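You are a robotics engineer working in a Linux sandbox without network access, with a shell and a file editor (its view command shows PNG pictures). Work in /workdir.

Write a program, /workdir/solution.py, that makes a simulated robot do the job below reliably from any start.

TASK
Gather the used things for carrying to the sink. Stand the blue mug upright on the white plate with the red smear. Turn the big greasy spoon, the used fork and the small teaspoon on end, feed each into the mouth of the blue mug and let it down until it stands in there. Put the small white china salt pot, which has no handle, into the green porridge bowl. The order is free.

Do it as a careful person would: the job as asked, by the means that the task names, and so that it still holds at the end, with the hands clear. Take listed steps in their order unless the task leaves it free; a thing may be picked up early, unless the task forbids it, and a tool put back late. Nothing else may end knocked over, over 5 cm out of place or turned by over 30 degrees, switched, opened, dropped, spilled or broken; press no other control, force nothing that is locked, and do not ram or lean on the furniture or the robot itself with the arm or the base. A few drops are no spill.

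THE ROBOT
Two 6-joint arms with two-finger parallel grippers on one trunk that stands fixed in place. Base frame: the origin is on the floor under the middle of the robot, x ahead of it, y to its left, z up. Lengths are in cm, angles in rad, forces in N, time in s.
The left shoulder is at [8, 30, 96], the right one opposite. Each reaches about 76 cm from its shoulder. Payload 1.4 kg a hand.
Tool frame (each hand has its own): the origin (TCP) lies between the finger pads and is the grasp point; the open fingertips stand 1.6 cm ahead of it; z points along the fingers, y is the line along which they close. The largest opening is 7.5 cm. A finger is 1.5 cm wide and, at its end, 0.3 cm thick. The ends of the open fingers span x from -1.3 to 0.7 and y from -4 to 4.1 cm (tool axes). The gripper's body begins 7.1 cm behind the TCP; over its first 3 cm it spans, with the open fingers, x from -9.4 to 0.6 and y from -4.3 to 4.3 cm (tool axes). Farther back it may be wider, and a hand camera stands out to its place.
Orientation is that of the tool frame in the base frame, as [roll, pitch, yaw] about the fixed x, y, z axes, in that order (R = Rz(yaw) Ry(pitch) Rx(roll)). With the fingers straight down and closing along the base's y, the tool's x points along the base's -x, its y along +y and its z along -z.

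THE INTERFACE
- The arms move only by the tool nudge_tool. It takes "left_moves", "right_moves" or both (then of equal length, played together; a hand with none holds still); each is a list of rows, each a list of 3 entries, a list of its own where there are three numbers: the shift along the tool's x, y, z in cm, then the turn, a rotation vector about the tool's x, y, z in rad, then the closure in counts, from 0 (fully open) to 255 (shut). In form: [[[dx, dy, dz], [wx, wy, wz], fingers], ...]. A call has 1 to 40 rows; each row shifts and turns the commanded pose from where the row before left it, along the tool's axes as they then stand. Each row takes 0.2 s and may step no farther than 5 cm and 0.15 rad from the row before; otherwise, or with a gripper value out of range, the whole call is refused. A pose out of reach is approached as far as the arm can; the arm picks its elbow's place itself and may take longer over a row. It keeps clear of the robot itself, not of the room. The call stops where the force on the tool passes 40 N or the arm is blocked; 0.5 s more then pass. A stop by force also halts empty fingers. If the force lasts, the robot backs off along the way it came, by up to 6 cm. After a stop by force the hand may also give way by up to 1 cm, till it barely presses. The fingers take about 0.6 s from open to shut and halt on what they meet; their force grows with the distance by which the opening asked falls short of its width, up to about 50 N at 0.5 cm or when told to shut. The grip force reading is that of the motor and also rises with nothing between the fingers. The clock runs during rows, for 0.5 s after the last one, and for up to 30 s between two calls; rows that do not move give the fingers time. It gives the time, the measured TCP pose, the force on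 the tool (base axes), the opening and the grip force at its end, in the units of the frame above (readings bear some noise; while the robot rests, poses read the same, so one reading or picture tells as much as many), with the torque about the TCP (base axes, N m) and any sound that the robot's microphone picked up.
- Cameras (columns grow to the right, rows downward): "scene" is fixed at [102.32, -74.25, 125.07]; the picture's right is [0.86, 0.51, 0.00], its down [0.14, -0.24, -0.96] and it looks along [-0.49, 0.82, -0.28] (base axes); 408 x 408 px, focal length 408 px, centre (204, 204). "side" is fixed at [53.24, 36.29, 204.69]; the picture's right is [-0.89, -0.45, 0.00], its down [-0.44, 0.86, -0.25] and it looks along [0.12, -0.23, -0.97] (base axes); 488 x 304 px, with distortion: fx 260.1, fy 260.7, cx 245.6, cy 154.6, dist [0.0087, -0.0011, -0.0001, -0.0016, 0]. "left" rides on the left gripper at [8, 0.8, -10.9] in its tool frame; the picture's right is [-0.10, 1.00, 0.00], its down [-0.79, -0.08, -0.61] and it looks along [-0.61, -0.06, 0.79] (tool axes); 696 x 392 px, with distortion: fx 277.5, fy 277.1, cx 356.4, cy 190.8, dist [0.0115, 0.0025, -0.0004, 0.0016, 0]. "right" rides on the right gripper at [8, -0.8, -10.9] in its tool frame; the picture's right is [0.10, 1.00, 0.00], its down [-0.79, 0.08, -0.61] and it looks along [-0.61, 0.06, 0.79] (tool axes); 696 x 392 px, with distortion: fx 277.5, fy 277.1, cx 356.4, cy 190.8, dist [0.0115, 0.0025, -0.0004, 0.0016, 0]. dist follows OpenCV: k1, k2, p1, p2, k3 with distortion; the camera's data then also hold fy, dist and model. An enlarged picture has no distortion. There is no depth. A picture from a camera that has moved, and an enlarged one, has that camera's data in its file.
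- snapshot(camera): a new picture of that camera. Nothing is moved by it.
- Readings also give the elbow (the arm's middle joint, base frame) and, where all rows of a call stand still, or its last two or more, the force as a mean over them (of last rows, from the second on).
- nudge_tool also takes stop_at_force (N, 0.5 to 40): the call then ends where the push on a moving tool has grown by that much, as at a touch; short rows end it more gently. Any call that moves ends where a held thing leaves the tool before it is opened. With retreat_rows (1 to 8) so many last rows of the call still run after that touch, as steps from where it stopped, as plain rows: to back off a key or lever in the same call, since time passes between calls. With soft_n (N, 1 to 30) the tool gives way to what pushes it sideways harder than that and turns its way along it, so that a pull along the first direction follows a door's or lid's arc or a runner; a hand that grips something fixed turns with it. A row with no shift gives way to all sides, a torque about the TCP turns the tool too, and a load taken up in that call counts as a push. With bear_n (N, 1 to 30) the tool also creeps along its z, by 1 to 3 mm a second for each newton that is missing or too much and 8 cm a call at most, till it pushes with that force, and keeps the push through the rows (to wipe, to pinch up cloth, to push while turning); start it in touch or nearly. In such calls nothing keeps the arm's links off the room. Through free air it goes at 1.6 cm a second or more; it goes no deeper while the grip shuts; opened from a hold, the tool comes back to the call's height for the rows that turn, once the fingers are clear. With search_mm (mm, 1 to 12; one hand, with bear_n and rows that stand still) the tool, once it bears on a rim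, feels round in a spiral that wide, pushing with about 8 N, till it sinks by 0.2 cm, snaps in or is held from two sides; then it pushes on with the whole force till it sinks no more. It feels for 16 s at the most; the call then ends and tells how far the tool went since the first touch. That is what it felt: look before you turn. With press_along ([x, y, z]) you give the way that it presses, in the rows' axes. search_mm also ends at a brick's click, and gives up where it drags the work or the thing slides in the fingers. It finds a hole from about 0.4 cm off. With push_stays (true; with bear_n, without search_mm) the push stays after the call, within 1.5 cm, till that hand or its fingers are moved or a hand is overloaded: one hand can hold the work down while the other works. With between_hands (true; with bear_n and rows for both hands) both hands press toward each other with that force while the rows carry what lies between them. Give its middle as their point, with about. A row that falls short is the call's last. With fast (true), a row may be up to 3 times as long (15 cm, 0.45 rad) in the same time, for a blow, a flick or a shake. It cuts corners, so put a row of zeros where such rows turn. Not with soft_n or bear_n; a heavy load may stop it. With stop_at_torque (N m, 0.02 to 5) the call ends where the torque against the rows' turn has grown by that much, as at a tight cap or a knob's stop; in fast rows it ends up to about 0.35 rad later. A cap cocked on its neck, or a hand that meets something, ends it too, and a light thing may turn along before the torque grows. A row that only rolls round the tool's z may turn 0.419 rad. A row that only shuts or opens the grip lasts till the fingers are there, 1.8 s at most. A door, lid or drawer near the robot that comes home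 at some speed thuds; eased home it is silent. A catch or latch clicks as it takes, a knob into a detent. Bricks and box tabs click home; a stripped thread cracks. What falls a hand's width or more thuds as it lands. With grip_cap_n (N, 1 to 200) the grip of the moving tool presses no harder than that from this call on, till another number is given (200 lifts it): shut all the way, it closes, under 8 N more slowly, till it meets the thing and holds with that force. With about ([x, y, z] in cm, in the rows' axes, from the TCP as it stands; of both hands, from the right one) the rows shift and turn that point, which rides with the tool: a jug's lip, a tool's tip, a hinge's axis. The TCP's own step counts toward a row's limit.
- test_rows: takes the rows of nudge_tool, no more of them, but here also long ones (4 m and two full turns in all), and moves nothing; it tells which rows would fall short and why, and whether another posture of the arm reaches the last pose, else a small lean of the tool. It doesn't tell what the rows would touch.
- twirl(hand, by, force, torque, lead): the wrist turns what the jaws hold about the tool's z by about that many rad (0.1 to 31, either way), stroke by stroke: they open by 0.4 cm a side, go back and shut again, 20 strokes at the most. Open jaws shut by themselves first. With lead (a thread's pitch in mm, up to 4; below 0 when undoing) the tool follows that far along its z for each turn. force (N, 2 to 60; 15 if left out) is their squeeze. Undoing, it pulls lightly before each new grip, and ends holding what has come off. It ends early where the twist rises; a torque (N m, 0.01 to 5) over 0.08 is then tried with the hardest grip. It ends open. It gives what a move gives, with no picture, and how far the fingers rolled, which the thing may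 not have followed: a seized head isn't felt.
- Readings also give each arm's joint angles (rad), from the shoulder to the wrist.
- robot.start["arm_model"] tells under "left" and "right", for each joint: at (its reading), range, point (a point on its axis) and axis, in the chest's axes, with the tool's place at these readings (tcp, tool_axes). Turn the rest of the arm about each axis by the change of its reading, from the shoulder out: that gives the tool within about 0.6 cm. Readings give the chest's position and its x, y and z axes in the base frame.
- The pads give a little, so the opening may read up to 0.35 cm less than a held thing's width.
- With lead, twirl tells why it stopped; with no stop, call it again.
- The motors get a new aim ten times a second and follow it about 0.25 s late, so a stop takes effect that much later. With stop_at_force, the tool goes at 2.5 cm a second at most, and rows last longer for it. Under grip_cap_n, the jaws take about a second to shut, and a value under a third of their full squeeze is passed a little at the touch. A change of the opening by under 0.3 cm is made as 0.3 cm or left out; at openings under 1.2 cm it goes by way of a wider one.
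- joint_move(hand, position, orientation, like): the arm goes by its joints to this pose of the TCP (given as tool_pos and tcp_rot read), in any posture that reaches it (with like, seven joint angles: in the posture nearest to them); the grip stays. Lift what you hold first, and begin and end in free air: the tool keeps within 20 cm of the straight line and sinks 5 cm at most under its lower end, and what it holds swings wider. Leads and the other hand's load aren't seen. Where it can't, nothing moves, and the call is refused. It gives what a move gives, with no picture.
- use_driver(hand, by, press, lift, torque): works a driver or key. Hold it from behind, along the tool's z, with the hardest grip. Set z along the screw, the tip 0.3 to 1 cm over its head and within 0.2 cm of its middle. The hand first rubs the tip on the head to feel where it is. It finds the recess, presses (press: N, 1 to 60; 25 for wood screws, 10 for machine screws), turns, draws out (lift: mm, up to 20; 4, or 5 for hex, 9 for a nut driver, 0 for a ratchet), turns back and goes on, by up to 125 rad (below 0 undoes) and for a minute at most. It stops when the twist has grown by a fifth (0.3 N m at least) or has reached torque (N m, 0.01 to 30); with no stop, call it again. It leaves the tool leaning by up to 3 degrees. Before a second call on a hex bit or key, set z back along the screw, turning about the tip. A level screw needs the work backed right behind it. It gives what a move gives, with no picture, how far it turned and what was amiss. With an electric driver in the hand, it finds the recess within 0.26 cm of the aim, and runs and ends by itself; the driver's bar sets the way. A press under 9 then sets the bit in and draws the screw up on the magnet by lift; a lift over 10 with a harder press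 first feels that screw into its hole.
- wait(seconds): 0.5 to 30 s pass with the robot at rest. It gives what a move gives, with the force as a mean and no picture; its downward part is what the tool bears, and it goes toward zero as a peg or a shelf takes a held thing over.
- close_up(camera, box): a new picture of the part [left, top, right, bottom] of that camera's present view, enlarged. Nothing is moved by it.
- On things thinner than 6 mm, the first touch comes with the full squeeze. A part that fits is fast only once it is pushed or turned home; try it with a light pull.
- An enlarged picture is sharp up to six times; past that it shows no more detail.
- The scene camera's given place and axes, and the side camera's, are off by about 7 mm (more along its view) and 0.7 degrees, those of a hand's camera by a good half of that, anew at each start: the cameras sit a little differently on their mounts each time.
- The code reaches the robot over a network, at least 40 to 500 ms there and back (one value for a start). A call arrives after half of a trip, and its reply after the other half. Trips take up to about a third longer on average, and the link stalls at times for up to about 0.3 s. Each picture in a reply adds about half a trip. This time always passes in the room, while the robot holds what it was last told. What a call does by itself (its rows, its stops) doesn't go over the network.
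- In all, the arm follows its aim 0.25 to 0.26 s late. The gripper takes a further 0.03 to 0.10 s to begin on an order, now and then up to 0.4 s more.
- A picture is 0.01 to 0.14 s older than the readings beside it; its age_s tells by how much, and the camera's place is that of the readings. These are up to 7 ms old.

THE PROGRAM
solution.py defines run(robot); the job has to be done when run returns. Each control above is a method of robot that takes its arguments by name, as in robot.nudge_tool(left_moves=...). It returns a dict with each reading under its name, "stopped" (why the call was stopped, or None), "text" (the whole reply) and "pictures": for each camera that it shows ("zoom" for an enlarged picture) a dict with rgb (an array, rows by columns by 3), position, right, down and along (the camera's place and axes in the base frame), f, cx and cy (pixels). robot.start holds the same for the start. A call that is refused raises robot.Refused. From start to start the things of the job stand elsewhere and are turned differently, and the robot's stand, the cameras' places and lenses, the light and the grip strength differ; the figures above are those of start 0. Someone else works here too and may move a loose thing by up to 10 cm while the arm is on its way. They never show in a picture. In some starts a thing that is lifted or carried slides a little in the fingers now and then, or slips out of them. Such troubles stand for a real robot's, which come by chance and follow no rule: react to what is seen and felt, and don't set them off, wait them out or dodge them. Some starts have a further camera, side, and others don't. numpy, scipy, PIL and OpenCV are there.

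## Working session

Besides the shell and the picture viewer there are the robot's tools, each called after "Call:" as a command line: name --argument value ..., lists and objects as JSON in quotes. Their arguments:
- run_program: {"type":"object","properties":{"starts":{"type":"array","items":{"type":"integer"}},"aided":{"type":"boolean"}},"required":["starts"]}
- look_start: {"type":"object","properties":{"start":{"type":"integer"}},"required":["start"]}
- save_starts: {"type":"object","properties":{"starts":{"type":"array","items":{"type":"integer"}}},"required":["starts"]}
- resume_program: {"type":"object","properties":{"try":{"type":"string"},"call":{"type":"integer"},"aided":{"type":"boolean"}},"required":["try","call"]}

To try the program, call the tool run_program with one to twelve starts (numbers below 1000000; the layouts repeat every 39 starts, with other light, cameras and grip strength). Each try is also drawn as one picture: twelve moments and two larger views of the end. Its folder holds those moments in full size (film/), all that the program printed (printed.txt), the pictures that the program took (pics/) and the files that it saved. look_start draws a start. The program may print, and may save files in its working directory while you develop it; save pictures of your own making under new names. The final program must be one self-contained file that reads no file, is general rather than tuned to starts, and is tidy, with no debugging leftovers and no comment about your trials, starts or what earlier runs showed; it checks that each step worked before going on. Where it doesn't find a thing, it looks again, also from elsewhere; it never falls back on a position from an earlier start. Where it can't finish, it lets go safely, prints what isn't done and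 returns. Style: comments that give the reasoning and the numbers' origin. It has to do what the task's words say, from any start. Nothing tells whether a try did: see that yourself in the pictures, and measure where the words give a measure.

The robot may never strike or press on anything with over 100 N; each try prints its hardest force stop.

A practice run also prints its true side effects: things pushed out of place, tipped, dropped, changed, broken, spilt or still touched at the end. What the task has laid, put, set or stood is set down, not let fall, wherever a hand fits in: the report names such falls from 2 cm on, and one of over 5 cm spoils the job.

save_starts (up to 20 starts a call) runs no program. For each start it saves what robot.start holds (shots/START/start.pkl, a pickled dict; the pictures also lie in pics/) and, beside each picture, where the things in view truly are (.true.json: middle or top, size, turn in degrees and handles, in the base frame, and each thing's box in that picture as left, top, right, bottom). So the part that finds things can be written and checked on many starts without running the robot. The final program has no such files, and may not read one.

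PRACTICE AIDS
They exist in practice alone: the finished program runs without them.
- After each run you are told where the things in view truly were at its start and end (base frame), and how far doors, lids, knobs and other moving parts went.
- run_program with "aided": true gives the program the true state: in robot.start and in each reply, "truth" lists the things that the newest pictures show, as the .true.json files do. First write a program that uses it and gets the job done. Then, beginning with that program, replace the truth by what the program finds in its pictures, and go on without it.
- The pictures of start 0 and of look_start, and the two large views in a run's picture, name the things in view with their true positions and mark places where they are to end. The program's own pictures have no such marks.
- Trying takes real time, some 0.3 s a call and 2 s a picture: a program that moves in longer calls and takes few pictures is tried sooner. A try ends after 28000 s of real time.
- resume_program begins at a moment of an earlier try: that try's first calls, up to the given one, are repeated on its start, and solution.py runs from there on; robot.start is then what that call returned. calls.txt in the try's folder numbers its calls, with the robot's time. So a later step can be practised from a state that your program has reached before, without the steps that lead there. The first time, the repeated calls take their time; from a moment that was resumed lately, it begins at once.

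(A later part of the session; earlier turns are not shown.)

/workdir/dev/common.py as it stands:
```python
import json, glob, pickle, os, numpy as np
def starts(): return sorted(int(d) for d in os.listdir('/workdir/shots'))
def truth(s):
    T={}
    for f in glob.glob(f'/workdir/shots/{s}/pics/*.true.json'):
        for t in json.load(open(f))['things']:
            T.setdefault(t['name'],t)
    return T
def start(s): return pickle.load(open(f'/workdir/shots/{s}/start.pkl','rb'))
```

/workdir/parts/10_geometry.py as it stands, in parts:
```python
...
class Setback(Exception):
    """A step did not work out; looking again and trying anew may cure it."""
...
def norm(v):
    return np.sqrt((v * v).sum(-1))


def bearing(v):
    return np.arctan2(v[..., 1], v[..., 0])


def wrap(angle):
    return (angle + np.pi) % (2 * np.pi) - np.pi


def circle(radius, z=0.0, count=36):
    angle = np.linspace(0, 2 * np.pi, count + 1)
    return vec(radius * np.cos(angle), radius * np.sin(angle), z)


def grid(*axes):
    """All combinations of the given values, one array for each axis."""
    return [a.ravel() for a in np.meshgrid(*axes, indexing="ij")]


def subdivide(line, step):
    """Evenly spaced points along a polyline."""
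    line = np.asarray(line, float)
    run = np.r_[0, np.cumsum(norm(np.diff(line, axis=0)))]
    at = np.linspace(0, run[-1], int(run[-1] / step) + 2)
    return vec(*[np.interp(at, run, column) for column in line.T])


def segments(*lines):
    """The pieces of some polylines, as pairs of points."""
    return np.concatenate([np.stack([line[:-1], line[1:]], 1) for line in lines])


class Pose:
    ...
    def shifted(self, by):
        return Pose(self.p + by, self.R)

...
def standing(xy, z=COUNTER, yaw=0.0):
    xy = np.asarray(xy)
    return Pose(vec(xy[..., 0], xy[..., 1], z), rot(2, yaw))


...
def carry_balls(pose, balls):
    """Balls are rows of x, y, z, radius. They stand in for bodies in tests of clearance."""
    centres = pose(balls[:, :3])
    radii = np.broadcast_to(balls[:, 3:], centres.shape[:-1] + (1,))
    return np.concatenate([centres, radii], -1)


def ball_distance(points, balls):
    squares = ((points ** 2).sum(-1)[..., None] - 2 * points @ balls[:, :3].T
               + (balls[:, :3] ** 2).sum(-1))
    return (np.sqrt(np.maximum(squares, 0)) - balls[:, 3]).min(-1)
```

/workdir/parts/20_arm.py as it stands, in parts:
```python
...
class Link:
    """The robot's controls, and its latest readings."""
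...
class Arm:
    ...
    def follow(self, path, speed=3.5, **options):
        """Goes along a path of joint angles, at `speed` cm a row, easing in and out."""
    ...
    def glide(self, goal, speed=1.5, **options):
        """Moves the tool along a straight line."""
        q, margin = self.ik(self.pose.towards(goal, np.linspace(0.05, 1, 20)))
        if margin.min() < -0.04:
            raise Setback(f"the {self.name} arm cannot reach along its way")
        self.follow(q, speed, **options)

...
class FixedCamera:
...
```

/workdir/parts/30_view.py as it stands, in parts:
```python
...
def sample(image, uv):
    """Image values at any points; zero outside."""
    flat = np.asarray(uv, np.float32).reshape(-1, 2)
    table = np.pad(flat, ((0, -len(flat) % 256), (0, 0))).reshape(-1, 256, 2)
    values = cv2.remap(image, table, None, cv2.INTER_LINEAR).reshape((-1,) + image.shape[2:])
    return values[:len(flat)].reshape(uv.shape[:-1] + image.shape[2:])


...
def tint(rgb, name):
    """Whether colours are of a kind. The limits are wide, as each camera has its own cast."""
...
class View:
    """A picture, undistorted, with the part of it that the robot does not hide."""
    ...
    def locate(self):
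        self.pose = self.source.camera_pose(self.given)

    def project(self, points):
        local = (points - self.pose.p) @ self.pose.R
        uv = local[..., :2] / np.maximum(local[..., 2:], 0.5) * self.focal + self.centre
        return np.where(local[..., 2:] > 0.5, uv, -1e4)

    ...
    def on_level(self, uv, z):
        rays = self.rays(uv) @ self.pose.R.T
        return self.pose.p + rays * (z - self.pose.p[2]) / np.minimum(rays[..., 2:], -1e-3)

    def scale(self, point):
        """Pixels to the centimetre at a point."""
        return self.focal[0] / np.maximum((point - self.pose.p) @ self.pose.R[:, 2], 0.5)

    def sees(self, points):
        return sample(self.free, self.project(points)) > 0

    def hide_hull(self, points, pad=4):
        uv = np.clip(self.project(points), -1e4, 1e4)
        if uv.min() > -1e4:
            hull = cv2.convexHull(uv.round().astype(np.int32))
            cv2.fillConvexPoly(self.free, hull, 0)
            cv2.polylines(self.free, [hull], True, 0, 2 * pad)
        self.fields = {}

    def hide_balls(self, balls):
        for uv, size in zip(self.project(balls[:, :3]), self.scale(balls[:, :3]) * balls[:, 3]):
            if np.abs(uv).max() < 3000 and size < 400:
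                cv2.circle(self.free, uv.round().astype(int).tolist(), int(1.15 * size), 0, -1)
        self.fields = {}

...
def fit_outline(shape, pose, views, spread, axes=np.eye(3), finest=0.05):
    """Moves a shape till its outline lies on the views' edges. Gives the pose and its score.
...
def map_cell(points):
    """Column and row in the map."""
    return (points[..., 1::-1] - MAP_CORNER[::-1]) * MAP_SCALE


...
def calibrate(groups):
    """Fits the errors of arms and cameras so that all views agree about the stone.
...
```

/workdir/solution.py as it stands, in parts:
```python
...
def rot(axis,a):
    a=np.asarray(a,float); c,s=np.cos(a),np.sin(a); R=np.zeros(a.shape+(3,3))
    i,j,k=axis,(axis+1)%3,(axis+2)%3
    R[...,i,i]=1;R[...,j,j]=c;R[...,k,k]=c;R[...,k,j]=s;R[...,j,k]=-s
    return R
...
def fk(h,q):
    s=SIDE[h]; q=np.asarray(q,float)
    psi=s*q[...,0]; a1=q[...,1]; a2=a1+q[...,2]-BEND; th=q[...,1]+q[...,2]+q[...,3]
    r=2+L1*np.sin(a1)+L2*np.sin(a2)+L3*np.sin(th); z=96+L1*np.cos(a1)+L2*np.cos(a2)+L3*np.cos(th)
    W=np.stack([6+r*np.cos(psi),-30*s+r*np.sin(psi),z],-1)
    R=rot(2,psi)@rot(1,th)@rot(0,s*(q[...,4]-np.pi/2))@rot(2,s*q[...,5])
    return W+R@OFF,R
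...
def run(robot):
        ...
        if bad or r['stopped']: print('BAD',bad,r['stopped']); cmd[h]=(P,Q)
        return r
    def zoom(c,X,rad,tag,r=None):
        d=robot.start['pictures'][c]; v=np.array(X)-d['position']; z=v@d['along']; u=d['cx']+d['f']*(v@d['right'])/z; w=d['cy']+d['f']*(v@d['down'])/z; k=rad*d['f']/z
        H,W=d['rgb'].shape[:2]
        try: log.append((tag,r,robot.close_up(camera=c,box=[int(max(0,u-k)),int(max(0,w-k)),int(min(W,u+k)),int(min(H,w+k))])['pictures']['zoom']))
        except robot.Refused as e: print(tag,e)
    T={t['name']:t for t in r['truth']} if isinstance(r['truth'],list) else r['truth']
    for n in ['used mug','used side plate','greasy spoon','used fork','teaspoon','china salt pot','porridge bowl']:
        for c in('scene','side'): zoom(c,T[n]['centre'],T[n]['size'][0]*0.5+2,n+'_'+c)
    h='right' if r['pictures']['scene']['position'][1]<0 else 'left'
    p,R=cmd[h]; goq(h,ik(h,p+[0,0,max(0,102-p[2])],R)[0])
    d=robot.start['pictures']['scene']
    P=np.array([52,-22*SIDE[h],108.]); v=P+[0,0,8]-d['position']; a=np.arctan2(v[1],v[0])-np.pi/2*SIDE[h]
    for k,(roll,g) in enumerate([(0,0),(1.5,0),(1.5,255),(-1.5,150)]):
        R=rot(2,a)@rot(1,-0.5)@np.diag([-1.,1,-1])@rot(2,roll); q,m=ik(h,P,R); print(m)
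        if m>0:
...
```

```bash
cd /workdir/parts; cat > 40_things.py <<'E'


# --------------------------------------------------------------------------------------------
# The things, and finding them
# --------------------------------------------------------------------------------------------

class Vessel:
    """A round piece of china. Its origin is under its middle; a handle points along x."""

    def __init__(self, name, profile, wall, floor, colour, handle=False):
        self.name, self.profile, self.colour = name, np.array(profile, float), colour
        self.wall, self.floor = wall, floor
        self.radius, self.size = self.profile[:, 0].max(), self.profile.max()
        self.lip, self.height = self.profile[-1]
        self.hull = np.vstack([circle(r, z, 16) for r, z in profile])
        self.bar = np.zeros((0, 3))
        if handle:
            self.bar = subdivide([[4.5, 0, 8.1], [5.9, 0, 7.7], [7.0, 0, 6.2], [7.2, 0, 4.8],
                                  [6.8, 0, 3.2], [5.7, 0, 2.0], [4.5, 0, 1.6]], 1.0)
        rings = np.vstack([circle(r - 0.8, max(z, 0.8), 12)[1:] for r, z in profile[::2]]
                          + [circle(self.lip - 0.8, self.height - 0.8, 12)[1:], self.bar])
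        self.balls = np.c_[rings, np.full(len(rings), 0.8)]

    def outline(self, eye):
        """Rim and silhouette as seen from a point."""
        towards = rot(2, bearing(eye)).T
        rim = circle(self.lip, self.height - 0.1)
        if self.colour == "white" and self.wall:  # White on white: only the far lip shows.
            rim = rim[7:30]
        lines = [rim]
        if self.wall:
            inner = circle(self.lip - self.wall, self.height - 0.05)
            lines += [inner[:9], inner[28:]]
            r, z = subdivide(self.profile, 0.7).T
            grazing = (r - np.gradient(r, z) * (z - eye[2])) / max(norm(eye[:2]), 0.1)
            angle = np.arccos(np.where(np.abs(grazing) < 1, grazing, np.nan))
            lines += [vec(r * np.cos(angle), side * r * np.sin(angle), z) for side in (1, -1)]
        pieces = segments(*lines)
        return pieces[np.isfinite(pieces).all((1, 2))] @ towards

    def colour_marks(self):
        """Rings of points, the way they face (outward, upward), a colour, and if it is wanted."""
        around = (circle(self.radius + 1.5, 0, 8), (0.6, 0.8), self.colour, False)
        if not self.wall:
            return [(circle(0.85 * self.lip, self.height - 0.3, 8), (0, 1), "white", True),
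                    (circle(1.8, self.floor, 4), (0, 1), "red", True), around]
        marks = [(circle(self.lip - self.wall - 0.1, self.height - 0.7, 8), (-0.95, 0.3), "white", True)]
        for z in (0.4 * self.height, 0.75 * self.height):
            low, r, high = np.interp([z - 0.5, z, z + 0.5], *self.profile.T[::-1])
            marks.append((circle(r, z, 8), (1, low - high), self.colour, True))
        return marks + [around]


class Cutlery:
    """A spoon or fork lying on its back. Its origin is under its middle, its head along x."""

    THICKNESS = 0.24

    def __init__(self, name, profile, scale=1.0, tines=0.0):
        # The profile gives, from the handle's end on: distance, half the width, height.
        profile = np.array(profile) * scale
        self.name, self.length = name, profile[-1, 0]
        self.size = self.length / 2
        self.profile = profile - [self.size, 0, 0]
        edge = subdivide(self.profile, 0.6 * scale)
        self.edges = segments(edge, edge[::-1] * [1, -1, 1], np.array([edge[0] * [1, -1, 1], edge[0]]))
        if tines:
            tine = edge[edge[:, 0] > self.size - tines]
            self.edges = np.vstack([self.edges] + [segments(tine * [1, y, 1]) for y in (0.33, -0.33)])
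        self.hull = np.vstack([edge, edge * [1, -1, 1]])
        spine = subdivide(self.profile * [1, 0, 1], 1.0)
        self.balls = np.c_[spine, np.maximum(np.interp(spine[:, 0], *self.profile.T[:2]) * 0.7, 0.4)]

    def point(self, x):
        return vec(x, 0, np.interp(x, self.profile[:, 0], self.profile[:, 2]))

    def outline(self, eye):
        """The near edge shows its lower side, the far edge its upper one."""
        near = np.tanh(self.edges[..., 1:2] * eye[1])
        return self.edges - near * np.sign(eye[2]) * self.THICKNESS / 2 * UP


class Fingers:
    """The two edges of each open finger that its own camera sees against the room."""

    size = 4.0
    INNER = [[-1.05, 3.75, 1.6], [-2.2, 3.8, 0], [-3.5, 3.85, -1.7], [-5.0, 3.9, -3.0]]
    OUTER = [[0.45, 3.75, 1.6], [0.45, 4.05, 1.6], [0.7, 4.6, -0.3], [1.0, 5.7, -3.6]]

    def outline(self, eye):
        return segments(*[subdivide(line, 0.25) * [1, side, 1]
                          for line in (self.INNER, self.OUTER) for side in (1, -1)])


# Profiles give radius and height; `floor` is the height of the bottom inside.
MUG_PROFILE = [[3.3, 0], [3.75, 0.3], [3.88, 1.0], [3.88, 5.0], [3.88, 9.2], [3.85, 9.5]]
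MUG = Vessel("blue mug", MUG_PROFILE, 0.38, 0.7, "blue", handle=True)
COFFEE = Vessel("yellow mug", MUG_PROFILE, 0.38, 0.7, "yellow", handle=True)
PLATE = Vessel("plate", [[6.0, 0], [9.92, 2.0]], 0, 0.9, "white")
BOWL = Vessel("green bowl", [[3.5, 0], [5.0, 1.2], [6.3, 2.8], [7.1, 4.6], [7.45, 6.8]], 0.35, 1.1, "green")
POT = Vessel("salt pot", [[2.0, 0], [2.7, 0.3], [3.05, 0.9], [3.4, 2.6], [3.57, 4.0], [3.3, 5.5],
                          [2.65, 7.4]], 0.3, 0.5, "white")
SPOON_PROFILE = [[0, 0.25, 0.3], [0.3, 0.52, 0.27], [0.8, 0.62, 0.24], [2.2, 0.61, 0.2], [4.5, 0.56, 0.5],
                 [8.0, 0.42, 1.1], [11.5, 0.28, 1.65], [12.4, 0.33, 1.6], [12.9, 0.85, 1.45],
                 [13.6, 1.45, 1.35], [14.5, 1.83, 1.3], [15.6, 1.97, 1.3], [16.8, 1.8, 1.3],
                 [17.9, 1.3, 1.3], [18.6, 0.7, 1.3], [18.9, 0, 1.3]]
SPOON = Cutlery("big spoon", SPOON_PROFILE)
TEASPOON = Cutlery("teaspoon", SPOON_PROFILE, scale=14.0 / 18.9)
FORK = Cutlery("fork", [[0, 0.2, 0.3], [0.3, 0.48, 0.27], [0.8, 0.56, 0.24], [2.3, 0.55, 0.2],
                        [4.5, 0.5, 0.4], [8.0, 0.38, 0.9], [11.3, 0.25, 1.35], [12.0, 0.45, 1.25],
                        [13.0, 1.0, 0.95], [14.2, 1.25, 0.45], [15.3, 1.22, 0.2], [16.5, 1.18, 0.45],
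                        [18.0, 1.1, 1.2], [19.5, 1.05, 2.1]], tines=5.0)
VESSELS, CUTLERY = (PLATE, MUG, BOWL, POT, COFFEE), (TEASPOON, FORK, SPOON)


def flat_spread(shift, turn=0.0):
    return [shift, shift, 0, 0, 0, turn]


def colour_score(thing, places, views):
    """The share of a vessel's marks that have the right colour, were it at each of the places."""
    marks = thing.colour_marks()
    right, weight = np.zeros((2, len(marks), len(places)))
    for view in views:
        tints = {name: tint(view.rgb, name).astype(np.float32) for name in {m[2] for m in marks}}
        uv = view.project(places + UP * thing.height / 2)
        near = np.flatnonzero((np.abs(uv - view.centre) < 450).all(-1))
        for k, (ring, (out, up), name, wanted) in enumerate(marks):
            normals = out * ring[1:] * [1, 1, 0] / ring[0, 0] + up * UP
            points = places[near, None] + ring[1:]
            sight, uv = view.pose.p - points, view.project(points)
            facing = np.maximum((sight * normals).sum(-1) / norm(sight) - 0.1, 0) * sample(view.free, uv)
            has = sample(tints[name], uv)
            right[k, near] += (facing * (has if wanted else 1 - has)).sum(-1)
            weight[k, near] += facing.sum(-1)
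    # Marks that are out of sight count as doubtful. One kind that is wrong spoils the whole.
    return np.exp(np.log((right + 0.15) / (weight + 0.5)).mean(0))


def handle_yaw(thing, pose, views):
    """The turn at which a mug's handle has its colour. Over the mug's own body it tells nothing."""
    yaws = np.radians(np.arange(0, 360, 4))
    bars = standing(pose.p, pose.p[2], yaws)(thing.bar)
    votes = np.zeros(len(yaws))
    for view in views:
        body = np.zeros_like(view.free)
        corners = view.project(pose(thing.hull))
        if corners.min() > -1e4:
            cv2.fillConvexPoly(body, cv2.convexHull(corners.round().astype(np.int32)), 1)
            vote = (2 * tint(view.rgb, thing.colour) - 1.0) * view.free * (1 - body)
            votes += sample(vote.astype(np.float32), view.project(bars)).sum(-1)
    return yaws[ndimage.gaussian_filter1d(votes, 1.5, mode="wrap").argmax()]


def find_vessel(thing, views, places, level=COUNTER):
    """Colour names a few likely places; the outline picks among them. Gives pose and score."""
    places = standing(places, level).p
    colours = colour_score(thing, places, views)
    best = (None, 0.0)
    left = colours.copy()
    for _ in range(6):
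        k = left.argmax()
        if left[k] < max(0.3, 0.7 * colours.max()):
            break
        left[norm(places - places[k]) < 3] = 0
        pose, score = fit_outline(thing, Pose(places[k]), views, flat_spread(2.0))
        score *= colour_score(thing, pose.p[None], views)[0] ** 0.5
        if score > best[1]:
            best = (pose, score)
    if best[0] is not None and len(thing.bar):
        best = (standing(best[0].p, level, handle_yaw(thing, best[0], views)), best[1])
    return best


def ground_edges(views):
    """The views' edges, laid on the map at the height of a handle."""
    total, weight = np.zeros(MAP.shape[:2], np.complex64), np.zeros(MAP.shape[:2], np.float32)
    coarse = MAP[::4, ::4] + 0.8 * UP
    for view in views:
        # Steep, close views count most: the pieces are not flat, and their edges are fine.
        steepness = (view.pose.p[2] - COUNTER) / norm(coarse - view.pose.p)
        trust = view.sees(coarse) * steepness ** 3 * np.minimum(view.scale(coarse) / 9, 1) ** 2
        trust = cv2.resize(trust.astype(np.float32), MAP.shape[1::-1])
        field = view.field(0)
        rows, columns = np.nonzero(norm(field) > 0.15)
        strength = field[rows, columns, 0] + 1j * field[rows, columns, 1]
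        way = np.exp(0.5j * np.angle(strength))
        spots = view.on_level(vec(columns, rows), COUNTER + 0.8)
        steps = view.on_level(vec(columns + way.real, rows + way.imag), COUNTER + 0.8) - spots
        cells = map_cell(spots).round().astype(int)
        inside = ((cells >= 0) & (cells < MAP.shape[1::-1])).all(1)
        drawn = np.zeros_like(total)
        np.add.at(drawn, (cells[inside, 1], cells[inside, 0]),
                  (np.abs(strength) * np.minimum(norm(steps), 0.3) * np.exp(2j * bearing(steps)))[inside])
        total += trust * drawn
        weight += trust
    return total / np.maximum(weight, 0.3)


def cutlery_candidates(thing, edges, allowed, count=8):
    """The places and turns at which a piece's outline fits the map of edges best."""
    rows, columns = (np.flatnonzero(allowed.any(axis)) for axis in (1, 0))
    window = np.s_[max(rows[0] - 44, 0):rows[-1] + 44, max(columns[0] - 44, 0):columns[-1] + 44]
    shape = [fft.next_fast_len(n) for n in edges[window].shape]
    spectrum = fft.fft2(ndimage.gaussian_filter(edges[window], 1.0), shape)
    best, turn = np.zeros((2, *shape))
    for yaw in np.radians(np.arange(0, 180, 3)):
        pieces = thing.edges @ rot(2, yaw).T
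        cells = (pieces.mean(1) * MAP_SCALE).round().astype(int)
        template = np.zeros(shape, np.complex64)
        np.add.at(template, (cells[:, 0], cells[:, 1]), np.exp(-2j * bearing(pieces[:, 1] - pieces[:, 0])))
        # Mirroring the template through its middle turns the piece end for end.
        for angle, kernel in ((yaw + np.pi, fft.fft2(template)), (yaw, fft.fft2(template.conj()).conj())):
            response = fft.ifft2(spectrum * kernel).real
            turn[response > best] = angle
            best = np.maximum(best, response)
    places = MAP[window]
    best = best[:places.shape[0], :places.shape[1]] * allowed[window]
    found = []
    for _ in range(count):
        cell = np.unravel_index(best.argmax(), best.shape)
        found.append(standing(places[cell], COUNTER, turn[cell]))
        best[norm(places - places[cell]) < 2] = 0
    return found


def overlap(thing, pose, other, other_pose):
    """Whether a piece of cutlery and another thing would be in the same place."""
    spine = pose(thing.balls[:, :3])
    return np.mean(ball_distance(spine, carry_balls(other_pose, other.balls)) < 0.5) > 0.3


def find_cutlery(things, views, allowed):
    """Pose and score of each piece that is found. Each spot goes to the piece that fits best."""
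    edges = ground_edges(views)
    fits = []
    for thing in things:
        for guess in cutlery_candidates(thing, edges, allowed):
            fits.append((thing, *fit_outline(thing, guess, views, flat_spread(0.7, 0.06))))
    found = {}
    for thing, pose, score in sorted(fits, key=lambda fit: -fit[2]):
        if thing not in found and not any(overlap(thing, pose, other, fit[0]) for other, fit in found.items()):
            found[thing] = (pose, score)
    return found
E
cat > 50_plan.py <<'E'


# --------------------------------------------------------------------------------------------
# Room to move
# --------------------------------------------------------------------------------------------

class Room:
    """What one arm has to keep clear of.

    That is the worktop up to `floor`, the known things, the robot, and everything outside
    the polygon `bounds`, where tall things may stand that have not been looked at.
    """

    def __init__(self, bounds, things, balls, floor=COUNTER):
        self.walls = ConvexHull(bounds).equations
        self.posts = [(pose.p, thing) for thing, pose in things.items()
                      if isinstance(thing, Vessel) and pose.tilt < 0.3]
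        loose = [carry_balls(pose, thing.balls[-len(thing.bar):] if pose.tilt < 0.3
                             and isinstance(thing, Vessel) else thing.balls)
                 for thing, pose in things.items()
                 if not isinstance(thing, Vessel) or len(thing.bar) or pose.tilt >= 0.3]
        self.balls, self.floor = np.vstack(loose + [balls]), floor

    def clearance(self, balls, tips=0):
        """The least room around some balls. The first `tips` of them may touch the worktop."""
        centres = balls[..., :3]
        room = centres[..., 2] - self.floor
        room[..., :tips] = np.inf
        room = np.minimum(room, -(centres[..., :2] @ self.walls[:, :2].T + self.walls[:, 2]).max(-1)
                          + balls[..., 3])
        for foot, thing in self.posts:
            beside = norm((centres - foot)[..., :2]) - thing.radius
            above = centres[..., 2] - foot[2] - thing.height
            room = np.minimum(room, np.where((beside > 0) & (above > 0), np.hypot(beside, above),
                                             np.maximum(beside, above)))
        return (np.minimum(room, ball_distance(centres, self.balls)) - balls[..., 3]).min(-1)


def find_path(start, goal, spread, room_at, margin=2.0):
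    """A short polyline between two states along which `room_at` stays above the margin.

    States are scaled so that a unit is about a centimetre. Random states near the straight
    line make a graph, and only the links of its shortest route are ever tested. Close to an
    end that has less room than the margin, that end's room is enough.
    """
    ends = np.array([start, goal])
    end_room = np.minimum(room_at(ends), margin) - 0.25

    def free(states):
        needed = end_room + 0.15 * norm(states[:, None] - ends)
        return room_at(states) >= np.minimum(needed.min(1), margin)

    if free(subdivide(ends, 1.0)).all():
        return ends
    for width in (0.4, 1.0, 2.0):
        share = np.clip(RANDOM.uniform(-0.3, 1.3, (700, 1)), 0, 1)
        nodes = start + share * (goal - start) + width * spread * RANDOM.normal(
            size=(700, len(start))) * RANDOM.uniform(0.2, 1, (700, 1))
        nodes = np.vstack([ends, nodes[free(nodes)][:70]])
        costs, tested = norm(nodes[:, None] - nodes) + 4, set()
        for _ in range(400):
            before = dijkstra(costs, indices=0, return_predecessors=True)[1]
            if before[1] < 0:
                break
            route = [1]
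            while route[0] != 0:
                route.insert(0, before[route[0]])
            for i, j in zip(route, route[1:]):
                if (i, j) not in tested and not free(subdivide(nodes[[i, j]], 1.0)).all():
                    costs[i, j] = costs[j, i] = 0
                    break
                tested.add((i, j))
            else:
                return nodes[route]
    raise Setback("there is no free way")
E
cat > 60_world.py <<'E'


# --------------------------------------------------------------------------------------------
# The workplace: looking around, and getting about in it
# --------------------------------------------------------------------------------------------

# About how far the hand moves for a radian of each joint.
JOINT_LEVER = np.array([45.0, 45, 35, 24, 18, 12])
# Folded up over its base and turned outward, an arm is out of the way and out of the pictures.
PARKED = np.array([-0.6, -0.55, 1.75, 1.3, np.pi / 2, 0])
TALLEST = COUNTER + 9.5  # The mugs are the tallest things near the worktop's front.
SURE = 0.25  # Outline scores are above this for a thing that is there, and below for chance fits.


class Workplace:
    def __init__(self, robot):
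        self.link = Link(robot)
        self.arms = [Arm(self.link, name) for name in ("left", "right")]
        self.cameras = [FixedCamera(name, picture) for name, picture in robot.start["pictures"].items()
                        if name in ("scene", "side")]
        self.poses = {}  # Where each thing was last seen, unless it is in a hand.
        self.clutter = np.zeros((0, 4))
        self.stone = np.zeros((0, 3))
        places = vec(*grid(np.arange(0.0, 95), np.arange(-105.0, 105)), COUNTER)
        self.places = places[self.reach(places) < 82]

    def reach(self, points):
        return np.minimum(*[norm((points - arm.base)[..., :2]) for arm in self.arms])

    # ---- moving

    def room(self, arm, without=(), floor=COUNTER, near=50):
        """The room for an arm: `near` around the arms' bases, and as far as the things of the job."""
        other = self.arms[arm is self.arms[0]]
        bounds = [each.base + circle(near, 0, 16) for each in self.arms]
        bounds += [pose.p + circle(thing.size + 3, 0, 8) for thing, pose in self.poses.items()]
        bounds += [pose.p + circle(20, 0, 8) for thing, pose in self.poses.items() if thing is PLATE]
        # The trunk: a mast between the shoulders, and the bench that they stand on.
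        trunk = [vec(-4, 0, np.arange(90, 150, 5), 6), vec(*grid([-2, 8], np.arange(-35, 36, 7)), 84, 8),
                 vec(*arm.base[:2], [92, 97], 6)]
        things = {thing: pose for thing, pose in self.poses.items() if thing not in without}
        balls = np.vstack(trunk + [other.balls(other.joints, other.gap), self.clutter])
        return Room(np.vstack(bounds)[:, :2], things, balls, floor)

    @staticmethod
    def room_at(arm, room, q, gap=None, tips=0):
        """Clearance of an arm and its load at some joint angles."""
        clearance = room.clearance(arm.balls(q, arm.gap if gap is None else gap), tips)
        if arm.load:
            clearance = np.minimum(clearance, room.clearance(carry_balls(arm.fk(q) * arm.grasp, arm.load.balls)))
        return clearance

    def travel(self, arm, goal, room=None, speed=3.5):
        """Goes to some joint angles, around whatever is in the way."""
        room = room or self.room(arm)

        def room_at(states):
            q = states / JOINT_LEVER
            limit = np.minimum(q - JOINT_LOW, JOINT_HIGH - q).min(-1)
            return np.where(limit > -0.02, self.room_at(arm, room, q), -9)

        path = find_path(arm.joints * JOINT_LEVER, goal * JOINT_LEVER, np.full(6, 14.0), room_at)
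        arm.follow(path[1:] / JOINT_LEVER, speed)

    def park(self, arm, room=None):
        if np.abs(arm.joints - PARKED).max() > 0.05:
            self.travel(arm, PARKED, room)

    # ---- looking

    def take(self, source, box=None):
        """A new view, enlarged if a box is given, with the robot masked out of it."""
        if box is None:
            picture = self.link.call("snapshot", camera=source.name)["pictures"][source.name]
        else:
            picture = self.link.call("close_up", camera=source.name, box=box)["pictures"]["zoom"]
        view = View(source, picture)
        for arm in self.arms:
            if arm is not source:
                view.hide_balls(arm.balls(arm.joints, arm.gap))
                continue
            for side in (1, -1):
                finger = np.array([[0.6, 0, 1.9], [-1.3, 0, 1.9], [0.6, 0.5, 1.9], [1.3, 2.5, -4.0],
                                   [1.3, 2.5, -6.2], [-6, 0, -4], [-9, 0, -6], [-9, 2, -6]])
                view.hide_hull(arm.pose((finger + [0, arm.gap / 2, 0]) * [1, side, 1]), 8)
            view.hide_hull(arm.pose(vec(*grid([0.9, -9], [-4.8, 4.8], [-5.3, -8.5]))), 8)
        return view

    def zoom(self, camera, points, most=6.0):
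        """An enlarged view of some points from a fixed camera; None if it cannot see them."""
        camera.overview.locate()
        uv, size = camera.overview.project(points), np.array(camera.overview.rgb.shape[1::-1])
        inside = ((uv > 0) & (uv < size)).all(1)
        if inside.mean() < 0.3:
            return None
        low, high = np.maximum(uv[inside].min(0) - 3, 0), np.minimum(uv[inside].max(0) + 3, size)
        half = size * max(((high - low) / size).max(), 1 / most) / 2
        middle = np.clip((low + high) / 2, half, size - half)
        return self.take(camera, np.r_[middle - half, middle + half].round().astype(int).tolist())

    def tiles(self, camera, area, detail=9.0, most=6):
        """Enlarged views that cover an area of the worktop at about `detail` pixels to the cm."""
        view, views = camera.overview, []
        view.locate()
        size = np.array(view.rgb.shape[1::-1])
        area = area[view.sees(area)]
        uv, left = view.project(area), np.ones(len(area), bool)
        halves = size / 2 / np.clip(detail / view.scale(area), 1, 6)[:, None]
        middles = np.clip(uv, halves, size - halves)
        covers = (np.abs(uv - middles[:, None]) < 0.96 * halves[:, None]).all(-1)
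        while len(views) < most and left.sum() > 0.04 * len(area):
            k = (covers & left).sum(1).argmax()
            left &= ~covers[k]
            box = np.r_[middles[k] - halves[k], middles[k] + halves[k]]
            views.append(self.take(camera, box.round().astype(int).tolist()))
        return views

    def viewpoints(self, arm, room, area, steepest=0.65, farthest=45):
        """Random postures that are clear, and how well the hand's camera sees an area from each."""
        q = RANDOM.uniform([-1.3, -0.6, 0.5, -0.2, 0.7, -2.0], [1.3, 1.1, 2.4, 1.48, 2.45, 2.0], (30000, 6))
        tools = arm.fk(q)
        eyes = tools * arm.mount
        aim = tools.R @ [-0.3, 0, 0.95]  # The middle of the picture's free part.
        spot = eyes.p + aim * (eyes.p[:, 2:] - COUNTER) / np.maximum(-aim[:, 2:], 0.1)
        likely = (-aim[:, 2] > steepest - 0.1) & (tools.p[:, 2] > room.floor + 3) & (eyes.p[:, 2] < 135)
        likely[likely] = ball_distance(spot[likely], np.c_[area, np.zeros(len(area))]) < 8
        q = q[likely][:1500]
        q = q[self.room_at(arm, room, q) > 3]
        eyes = arm.fk(q) * arm.mount
        local = eyes.inv()(area)
        across, down = np.moveaxis(local[..., :2] / np.maximum(local[..., 2:], 1e-3), -1, 0)
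        # The picture is free above the fingertips, and lower down to the sides of the hand.
        free = (np.abs(across) < 1.1) & (down > -0.62) & (down < np.maximum(np.abs(across) - 0.5, -0.2))
        steep = (eyes.p[:, 2:] - COUNTER) / norm(local)
        return q, free * (norm(local) < farthest) * np.clip((steep - steepest) / 0.15 + 0.5, 0, 1)

    def sweep(self, arm, room, area, unseen, least, most):
        """Views of an area from one hand, each the one that shows most that is still unseen."""
        q, covers = self.viewpoints(arm, room, area)
        chosen, views = [], []
        while len(chosen) < min(most, len(q)):
            gains = covers @ (unseen + 0.05)
            # Unlike postures are what tells one joint's error from another's.
            for k in chosen:
                gains *= np.minimum(norm((q - q[k])[:, 3:]), 1.0)
            if len(chosen) >= least and (covers[gains.argmax()] * unseen).sum() < 0.025 * len(area):
                break
            chosen.append(gains.argmax())
            unseen *= 1 - 0.8 * covers[chosen[-1]]
        while chosen:
            k = min(chosen, key=lambda k: norm((q[k] - arm.joints) * JOINT_LEVER))
            chosen.remove(k)
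            self.travel(arm, q[k], room)
            views.append(self.take(arm))
        return views

    def fit_mount(self, arm, views):
        """Finds where the camera sits from the fingers, which stay put while the room blurs away."""
        mean = View(arm, {**self.link.robot.start["pictures"][arm.name]})
        mean.rgb, mean.pose = np.mean([view.rgb for view in views], 0), arm.given_mount
        fingers, score = fit_outline(Fingers(), Pose(), [mean], [0.9, 0.9, 0.9, 0, 0, 0], finest=0.02)
        if score > SURE:
            arm.mount = fingers.inv() * arm.given_mount

    def survey(self):
        """Lifts the hands, looks the worktop over and calibrates. Gives the views and their area."""
        for arm in self.arms:
            # The hands may begin beside the worktop and below it: first straight up.
            rise = TALLEST + 3 - arm.pose.p[2]
            if rise > 0:
                arm.glide(arm.pose.shifted(rise * UP), speed=3.5)
            self.park(arm, self.room(arm, floor=TALLEST))
        for camera in self.cameras:
            camera.overview = self.take(camera)
        overviews = [camera.overview for camera in self.cameras]
        # The plate lies amid the other things. Without it, all in reach is searched.
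        plate = find_vessel(PLATE, overviews, self.places)[0]
        area = self.places[(self.places[:, :2] % 3 == 0).all(1)]
        area = area[(self.reach(area) > 22) & (self.reach(area) < 76)]
        if plate is not None:
            area = area[norm(area - plate.p) < 50]
            area = area[(area - plate.p)[:, :2] @ plate.p[:2] > -25 * norm(plate.p[:2])]
        groups = [self.tiles(camera, area) for camera in self.cameras]
        unseen = (self.reach(area) < 62) * 1.0
        for arm in self.arms:
            room = self.room(arm, floor=TALLEST + 1.5, near=54)
            views = self.sweep(arm, room, area, unseen, 6, 10)
            self.park(arm, room)
            if views:
                self.fit_mount(arm, views)
            groups += [[view] for view in views]
        groups = [group for group in groups if group]
        self.stone = calibrate(groups)
        return sum(groups, []), area
E
cat > /workdir/dev/wrap.py <<'E'


# ======== development wrapper ========
import pickle, time, traceback
LOG = open('log.txt', 'w', buffering=1)
def log(*a):
    print(*[np.round(x, 2) if isinstance(x, (float, np.ndarray, np.floating)) else x for x in a], file=LOG)
class Recorder:
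    def __init__(self, robot, drop=()):
        self.robot, self.Refused, self.tape, self.truth = robot, robot.Refused, [], {}
        self.start = dict(robot.start); self.start['pictures'] = {k: v for k, v in robot.start['pictures'].items() if k not in drop}
        self.note(robot.start)
    def note(self, r):
        for t in r.get('truth') or []: self.truth[t['name']] = t
    def __getattr__(self, name):
        def call(**k):
            r = getattr(self.robot, name)(**k)
            self.tape.append((name, k, r)); self.note(r)
            odd = [l for l in r['text'].split('\n') if ':' not in l[:24] and 'joints allow' not in l and name == 'nudge_tool']
            if odd or r['stopped']: log('   !!', len(self.tape), r['stopped'], odd)
            return r
        return call
    def save(self):
        for _, _, r in self.tape:
            for p in r.get('pictures', {}).values(): p['rgb'] = cv2.imencode('.png', p['rgb'])[1]
        pickle.dump((self.start, self.tape), open('tape.pkl', 'wb'))
E
cat > /workdir/dev/exp4.py <<'E'
def run(robot):
    rec = Recorder(robot)
    try:
        t = time.time()
        w = Workplace(rec)
        views, area = w.survey()
        log(len(views), [v.source.name for v in views], time.time() - t, time.process_time())
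        for s in w.arms + w.cameras: log(s.name, s.error / s.ERROR_SIZE)
    except Exception:
        log(traceback.format_exc())
    rec.save()
E
cat > /workdir/dev/build.sh <<'E'
#!/bin/bash
# build.sh [experiment file]: joins the parts; with an experiment, adds the recorder and it
cd /workdir
cat parts/*.py > dev/sol.py
if [ -n "$1" ]; then cat parts/*.py dev/wrap.py dev/$1 > solution.py; else cp dev/sol.py solution.py; fi
E
chmod +x /workdir/dev/build.sh; /workdir/dev/build.sh exp4.py; cd /workdir/dev; cat > t_start.py <<'E'
from sol import *
from common import *
import time
NAMES={MUG:'used mug',PLATE:'used side plate',BOWL:'porridge bowl',POT:'china salt pot',COFFEE:'mug of coffee',SPOON:'greasy spoon',FORK:'used fork',TEASPOON:'teaspoon'}
def true_pose(thing,T):
    t=T.get(NAMES[thing])
    if t is None: return None
    a=np.radians(t['yaw']); c=np.array(t['centre'])
    if thing in(MUG,COFFEE): c=c-1.9*np.array([np.cos(a),np.sin(a),0])
    return standing(c,t['foot_top_z'][0] if 'foot_top_z' in t else 90,a)
class Fake:
    class Refused(Exception): pass
    def __init__(s,S): s.start=S
if __name__=='__main__':
  for s in starts():
    S=start(s); T=truth(s); w=Workplace(Fake(S)); v=w.cameras[0].overview
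    for a in w.arms: v.hide_balls(a.balls(a.joints,a.gap))
    o=[]; t=time.time()
    for th in VESSELS:
        p,sc=find_vessel(th,[v],w.places); tp=true_pose(th,T)
        o.append('%s %.2f %4.1f'%(th.name[:5],sc,norm(p.p-tp.p) if p is not None and tp is not None else -1))
    print(s,' | '.join(o),'%.1fs'%(time.time()-t))
E
python3 t_start.py
```

```text
0 plate 0.31  1.6 | blue  0.52  1.0 | green 0.09  1.7 | salt  0.08 50.0 | yello 0.20  1.8 0.8s
1 plate 0.32  0.4 | blue  0.43  0.4 | green 0.12  0.3 | salt  0.20  0.8 | yello 0.23 -1.0 0.8s
2 plate 0.33  1.9 | blue  0.36  0.9 | green 0.14  3.3 | salt  0.13 37.0 | yello 0.27 -1.0 0.9s
3 plate 0.23  1.1 | blue  0.35  0.9 | green 0.09  2.7 | salt  0.11 48.3 | yello 0.21  1.9 0.8s
4 plate 0.27  3.8 | blue  0.15  5.4 | green 0.22  2.2 | salt  0.06 35.1 | yello 0.21  2.8 0.8s
5 plate 0.22  1.1 | blue  0.32  1.3 | green 0.12  2.6 | salt  0.09 40.2 | yello 0.19  1.7 0.8s
6 plate 0.30  2.4 | blue  0.38  2.9 | green 0.13  5.4 | salt  0.11 44.6 | yello 0.20 -1.0 0.8s
7 plate 0.17  0.6 | blue  0.26  0.7 | green 0.07  1.1 | salt  0.05 40.7 | yello 0.13  1.8 0.8s
8 plate 0.41  1.4 | blue  0.46  1.2 | green 0.14  1.3 | salt  0.12 41.2 | yello 0.32 -1.0 0.9s
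9 plate 0.36  1.7 | blue  0.38  1.2 | green 0.16  2.7 | salt  0.02 29.3 | yello 0.23 -1.0 0.8s
10 plate 0.22  1.5 | blue  0.30  0.7 | green 0.09  2.0 | salt  0.12  3.2 | yello 0.20 -1.0 0.7s
11 plate 0.40  1.7 | blue  0.59  1.2 | green 0.12  3.7 | salt  0.18  2.7 | yello 0.27 -1.0 0.7s
12 plate 0.25  0.5 | blue  0.35  0.6 | green 0.16  2.0 | salt  0.12  1.9 | yello 0.21  1.0 0.7s
13 plate 0.19  3.8 | blue  0.30  1.8 | green 0.12  4.1 | salt  0.10 31.0 | yello 0.20 -1.0 0.8s
14 plate 0.30  0.7 | blue  0.36  0.5 | green 0.12  0.9 | salt  0.08 32.3 | yello 0.21  0.7 0.8s
16 plate 0.30  0.7 | blue  0.37  0.8 | green 0.13  0.5 | salt  0.03 33.4 | yello 0.21 -1.0 0.7s
17 plate 0.26  0.5 | blue  0.40  0.4 | green 0.08  1.0 | salt  0.09 48.5 | yello 0.20 -1.0 0.8s
18 plate 0.18  2.5 | blue  0.23  1.7 | green 0.12  3.0 | salt  0.17  3.6 | yello 0.16  3.0 0.8s
20 plate 0.28  1.5 | blue  0.41  1.5 | green 0.15  1.4 | salt  0.14 43.3 | yello 0.30  1.5 0.8s
21 plate 0.48  1.9 | blue  0.57  1.8 | green 0.15  5.0 | salt  0.22  3.7 | yello 0.31 -1.0 0.8s
22 plate 0.38  2.0 | blue  0.52  1.1 | green 0.12  4.6 | salt  0.10 50.2 | yello 0.25 -1.0 0.8s
23 plate 0.48  2.0 | blue  0.51  1.2 | green 0.15  2.7 | salt  0.11 37.3 | yello 0.26 -1.0 0.8s
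24 plate 0.49  1.1 | blue  0.23  1.3 | green 0.42  1.1 | salt  0.08 87.5 | yello 0.53 -1.0 0.9s
25 plate 0.33  1.6 | blue  0.41  1.3 | green 0.14  1.8 | salt  0.24  2.0 | yello 0.27  1.4 0.8s
26 plate 0.31  4.2 | blue  0.38  3.5 | green 0.16  8.2 | salt  0.22  7.9 | yello 0.44 -1.0 0.9s
27 plate 0.30  1.8 | blue  0.30  1.5 | green 0.08  2.4 | salt  0.08 37.8 | yello 0.18 -1.0 0.9s
28 plate 0.37  1.4 | blue  0.40  0.9 | green 0.09  1.5 | salt  0.10 42.8 | yello 0.23  1.9 1.0s
29 plate 0.35  2.8 | blue  0.51  1.8 | green 0.11  4.7 | salt  0.16 46.4 | yello 0.25 -1.0 1.0s
30 plate 0.24  1.1 | blue  0.31  0.9 | green 0.11  1.5 | salt  0.08 30.7 | yello 0.20 -1.0 0.9s
31 plate 0.26  0.9 | blue  0.28  1.0 | green 0.04  4.1 | salt  0.02 27.1 | yello 0.16  0.8 0.9s
32 plate 0.38  0.4 | blue  0.56  0.1 | green 0.10  1.1 | salt  0.03 35.4 | yello 0.22 -1.0 0.8s
33 plate 0.23  2.6 | blue  0.26  2.2 | green 0.11  3.6 | salt  0.04 26.4 | yello 0.16 -1.0 0.8s
34 plate 0.56  1.4 | blue  0.54  0.9 | green 0.11  2.0 | salt  0.11 45.8 | yello 0.27 -1.0 0.8s
35 plate 0.28  2.3 | blue  0.37  1.5 | green 0.07  1.8 | salt  0.08  2.2 | yello 0.21  2.1 0.9s
36 plate 0.33  0.7 | blue  0.42  0.6 | green 0.10  0.7 | salt  0.04 33.2 | yello 0.21 -1.0 0.8s
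37 plate 0.27  1.2 | blue  0.41  1.6 | green 0.09  2.3 | salt  0.11 48.9 | yello 0.21 -1.0 0.8s
38 plate 0.28  0.7 | blue  0.44  0.7 | green 0.11  0.7 | salt  0.09 60.8 | yello 0.17 -1.0 0.8s
```

Call:
run_program --starts '[0,22,26]'

```text
start 0: the program ran to its end; ended at 0 s after 0 calls; force stops 0; side effects: none; picture: runs/006_start0/film.png
truly, at the start (base frame, cm): used mug middle [82.9, -24.7, 94.7], turned -112.0 degrees; used side plate middle [61.4, 12.7, 91.0], turned 90.0 degrees; greasy spoon middle [47.8, -11.0, 90.9], turned 73.0 degrees; mug dirty top [83.6, -23.0, 90.7], turned -112.0 degrees; teaspoon middle [60.7, -21.6, 90.7], turned 33.0 degrees; used fork middle [53.3, 34.3, 91.1], turned 110.0 degrees; china salt pot middle [55.0, 52.6, 93.7], turned 94.0 degrees; porridge bowl middle [79.5, 40.0, 93.4], turned -87.0 degrees; top drawer middle [67.5, -31.6, 77.4], slid to 0.0 (shut 0.0, open 42.0); dish brush middle [72.2, -45.0, 92.0], turned -86.0 degrees; second drawer middle [67.4, -31.6, 60.9], slid to 0.0 (shut 0.0, open 42.0); mug of coffee middle [79.0, 21.5, 94.7], turned -120.0 degrees; right crockery cupboard door middle [47.7, 16.5, 49.0], turned to 0.0 degrees (shut 0.0, open 90.0)
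truly, at the end (base frame, cm): used mug middle [82.9, -24.7, 94.7], turned -112.0 degrees; used side plate middle [61.4, 12.7, 91.0], turned 90.0 degrees; greasy spoon middle [47.8, -11.0, 90.9], turned 73.0 degrees; mug dirty top [83.6, -23.0, 90.7], turned -112.0 degrees; teaspoon middle [60.7, -21.6, 90.7], turned 33.0 degrees; used fork middle [53.3, 34.3, 91.1], turned 110.0 degrees; china salt pot middle [55.0, 52.6, 93.7], turned 94.0 degrees; porridge bowl middle [79.5, 40.0, 93.4], turned -87.0 degrees; top drawer middle [67.5, -31.6, 77.4], slid to 0.0 (shut 0.0, open 42.0); dish brush middle [72.2, -45.0, 92.0], turned -86.0 degrees; second drawer middle [67.4, -31.6, 60.9], slid to 0.0 (shut 0.0, open 42.0); mug of coffee middle [79.0, 21.5, 94.7], turned -120.0 degrees; right crockery cupboard door middle [47.7, 16.5, 49.0], turned to 0.0 degrees (shut 0.0, open 90.0)
truly, parts that move: top drawer slides from 0 (shut) to 420 (open) mm: 0 at the start, 0 to 0 on the way, 0 at the end; second drawer slides from 0 (shut) to 420 (open) mm: 0 at the start, 0 to 0 on the way, 0 at the end; right crockery cupboard door turns from 0 (shut) to 90 (open) degrees: 0 at the start, 0 to 0 on the way, 0 at the end

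start 22: the program ran to its end; ended at 0 s after 0 calls; force stops 0; side effects: none; picture: runs/006_start22/film.png
truly, at the start (base frame, cm): used mug middle [34.1, -78.2, 94.7], turned 112.0 degrees; used side plate middle [43.8, -43.8, 91.0], turned -135.0 degrees; greasy spoon middle [34.4, -59.9, 90.9], turned 133.0 degrees; mug dirty top [34.8, -79.9, 90.7], turned 112.0 degrees; teaspoon middle [14.5, -57.6, 90.7], turned 53.0 degrees; used fork middle [53.7, -19.9, 91.1], turned 106.0 degrees; china salt pot middle [62.2, -4.3, 93.7], turned -130.0 degrees; porridge bowl middle [78.3, -34.9, 93.4], turned -165.0 degrees; top drawer middle [18.3, -77.1, 77.4], slid to 0.0 (shut 0.0, open 42.0); dish brush middle [12.2, -89.9, 92.0], turned -131.0 degrees
truly, at the end (base frame, cm): used mug middle [34.1, -78.2, 94.7], turned 112.0 degrees; used side plate middle [43.8, -43.8, 91.0], turned -135.0 degrees; greasy spoon middle [34.4, -59.9, 90.9], turned 133.0 degrees; mug dirty top [34.8, -79.9, 90.7], turned 112.0 degrees; teaspoon middle [14.5, -57.6, 90.7], turned 53.0 degrees; used fork middle [53.7, -19.9, 91.1], turned 106.0 degrees; china salt pot middle [62.2, -4.3, 93.7], turned -130.0 degrees; porridge bowl middle [78.3, -34.9, 93.4], turned -165.0 degrees; top drawer middle [18.3, -77.1, 77.4], slid to 0.0 (shut 0.0, open 42.0); dish brush middle [12.2, -89.9, 92.0], turned -131.0 degrees
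truly, parts that move: top drawer slides from 0 (shut) to 420 (open) mm: 0 at the start, 0 to 0 on the way, 0 at the end

start 26: the program ran to its end; ended at 0 s after 0 calls; force stops 0; side effects: none; picture: runs/006_start26/film.png
truly, at the start (base frame, cm): used mug middle [65.7, -16.5, 94.7], turned -30.0 degrees; used side plate middle [48.2, 4.0, 91.0], turned -4.0 degrees; greasy spoon middle [49.2, -20.0, 90.9], turned -120.0 degrees; mug dirty top [64.1, -15.6, 90.7], turned -30.0 degrees; teaspoon middle [37.1, -26.4, 90.7], turned -66.0 degrees; used fork middle [50.1, 18.7, 91.1], turned -178.0 degrees; china salt pot middle [41.0, 29.5, 93.7], turned -103.0 degrees; porridge bowl middle [62.9, 36.9, 93.4], turned -16.0 degrees; top drawer middle [57.5, -36.6, 77.4], slid to 0.0 (shut 0.0, open 42.0); dish brush middle [62.2, -50.0, 92.0], turned -86.0 degrees; second drawer middle [57.4, -36.6, 60.9], slid to 0.0 (shut 0.0, open 42.0)
truly, at the end (base frame, cm): used mug middle [65.7, -16.5, 94.7], turned -30.0 degrees; used side plate middle [48.2, 4.0, 91.0], turned -4.0 degrees; greasy spoon middle [49.2, -20.0, 90.9], turned -120.0 degrees; mug dirty top [64.1, -15.6, 90.7], turned -30.0 degrees; teaspoon middle [37.1, -26.4, 90.7], turned -66.0 degrees; used fork middle [50.1, 18.7, 91.1], turned -178.0 degrees; china salt pot middle [41.0, 29.5, 93.7], turned -103.0 degrees; porridge bowl middle [62.9, 36.9, 93.4], turned -16.0 degrees; top drawer middle [57.5, -36.6, 77.4], slid to 0.0 (shut 0.0, open 42.0); dish brush middle [62.2, -50.0, 92.0], turned -86.0 degrees; second drawer middle [57.4, -36.6, 60.9], slid to 0.0 (shut 0.0, open 42.0)
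truly, parts that move: top drawer slides from 0 (shut) to 420 (open) mm: 0 at the start, 0 to 0 on the way, 0 at the end; second drawer slides from 0 (shut) to 420 (open) mm: 0 at the start, 0 to 0 on the way, 0 at the end
```

```bash
cd /workdir/runs; tail -n 12 006*/log.txt
```

```text
==> 006_start0/log.txt <==
Traceback (most recent call last):
  File "solution.py", line 1179, in run
    views, area = w.survey()
                  ~~~~~~~~^^
  File "solution.py", line 1124, in survey
    arm.glide(arm.pose.shifted(rise * UP), speed=3.5)
    ~~~~~~~~~^^^^^^^^^^^^^^^^^^^^^^^^^^^^^^^^^^^^^^^^
  File "solution.py", line 333, in glide
    raise Setback(f"the {self.name} arm cannot reach along its way")
<run_path>.Setback: the left arm cannot reach along its way


==> 006_start22/log.txt <==
  File "solution.py", line 1125, in survey
    self.park(arm, self.room(arm, floor=TALLEST))
    ~~~~~~~~~^^^^^^^^^^^^^^^^^^^^^^^^^^^^^^^^^^^^
  File "solution.py", line 1020, in park
    self.travel(arm, PARKED, room)
    ~~~~~~~~~~~^^^^^^^^^^^^^^^^^^^
  File "solution.py", line 1015, in travel
    path = find_path(arm.joints * JOINT_LEVER, goal * JOINT_LEVER, np.full(6, 14.0), room_at)
  File "solution.py", line 953, in find_path
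    raise Setback("there is no free way")
<run_path>.Setback: there is no free way


==> 006_start26/log.txt <==
  File "solution.py", line 1125, in survey
    self.park(arm, self.room(arm, floor=TALLEST))
    ~~~~~~~~~^^^^^^^^^^^^^^^^^^^^^^^^^^^^^^^^^^^^
  File "solution.py", line 1020, in park
    self.travel(arm, PARKED, room)
    ~~~~~~~~~~~^^^^^^^^^^^^^^^^^^^
  File "solution.py", line 1015, in travel
    path = find_path(arm.joints * JOINT_LEVER, goal * JOINT_LEVER, np.full(6, 14.0), room_at)
  File "solution.py", line 953, in find_path
    raise Setback("there is no free way")
<run_path>.Setback: there is no free way
```

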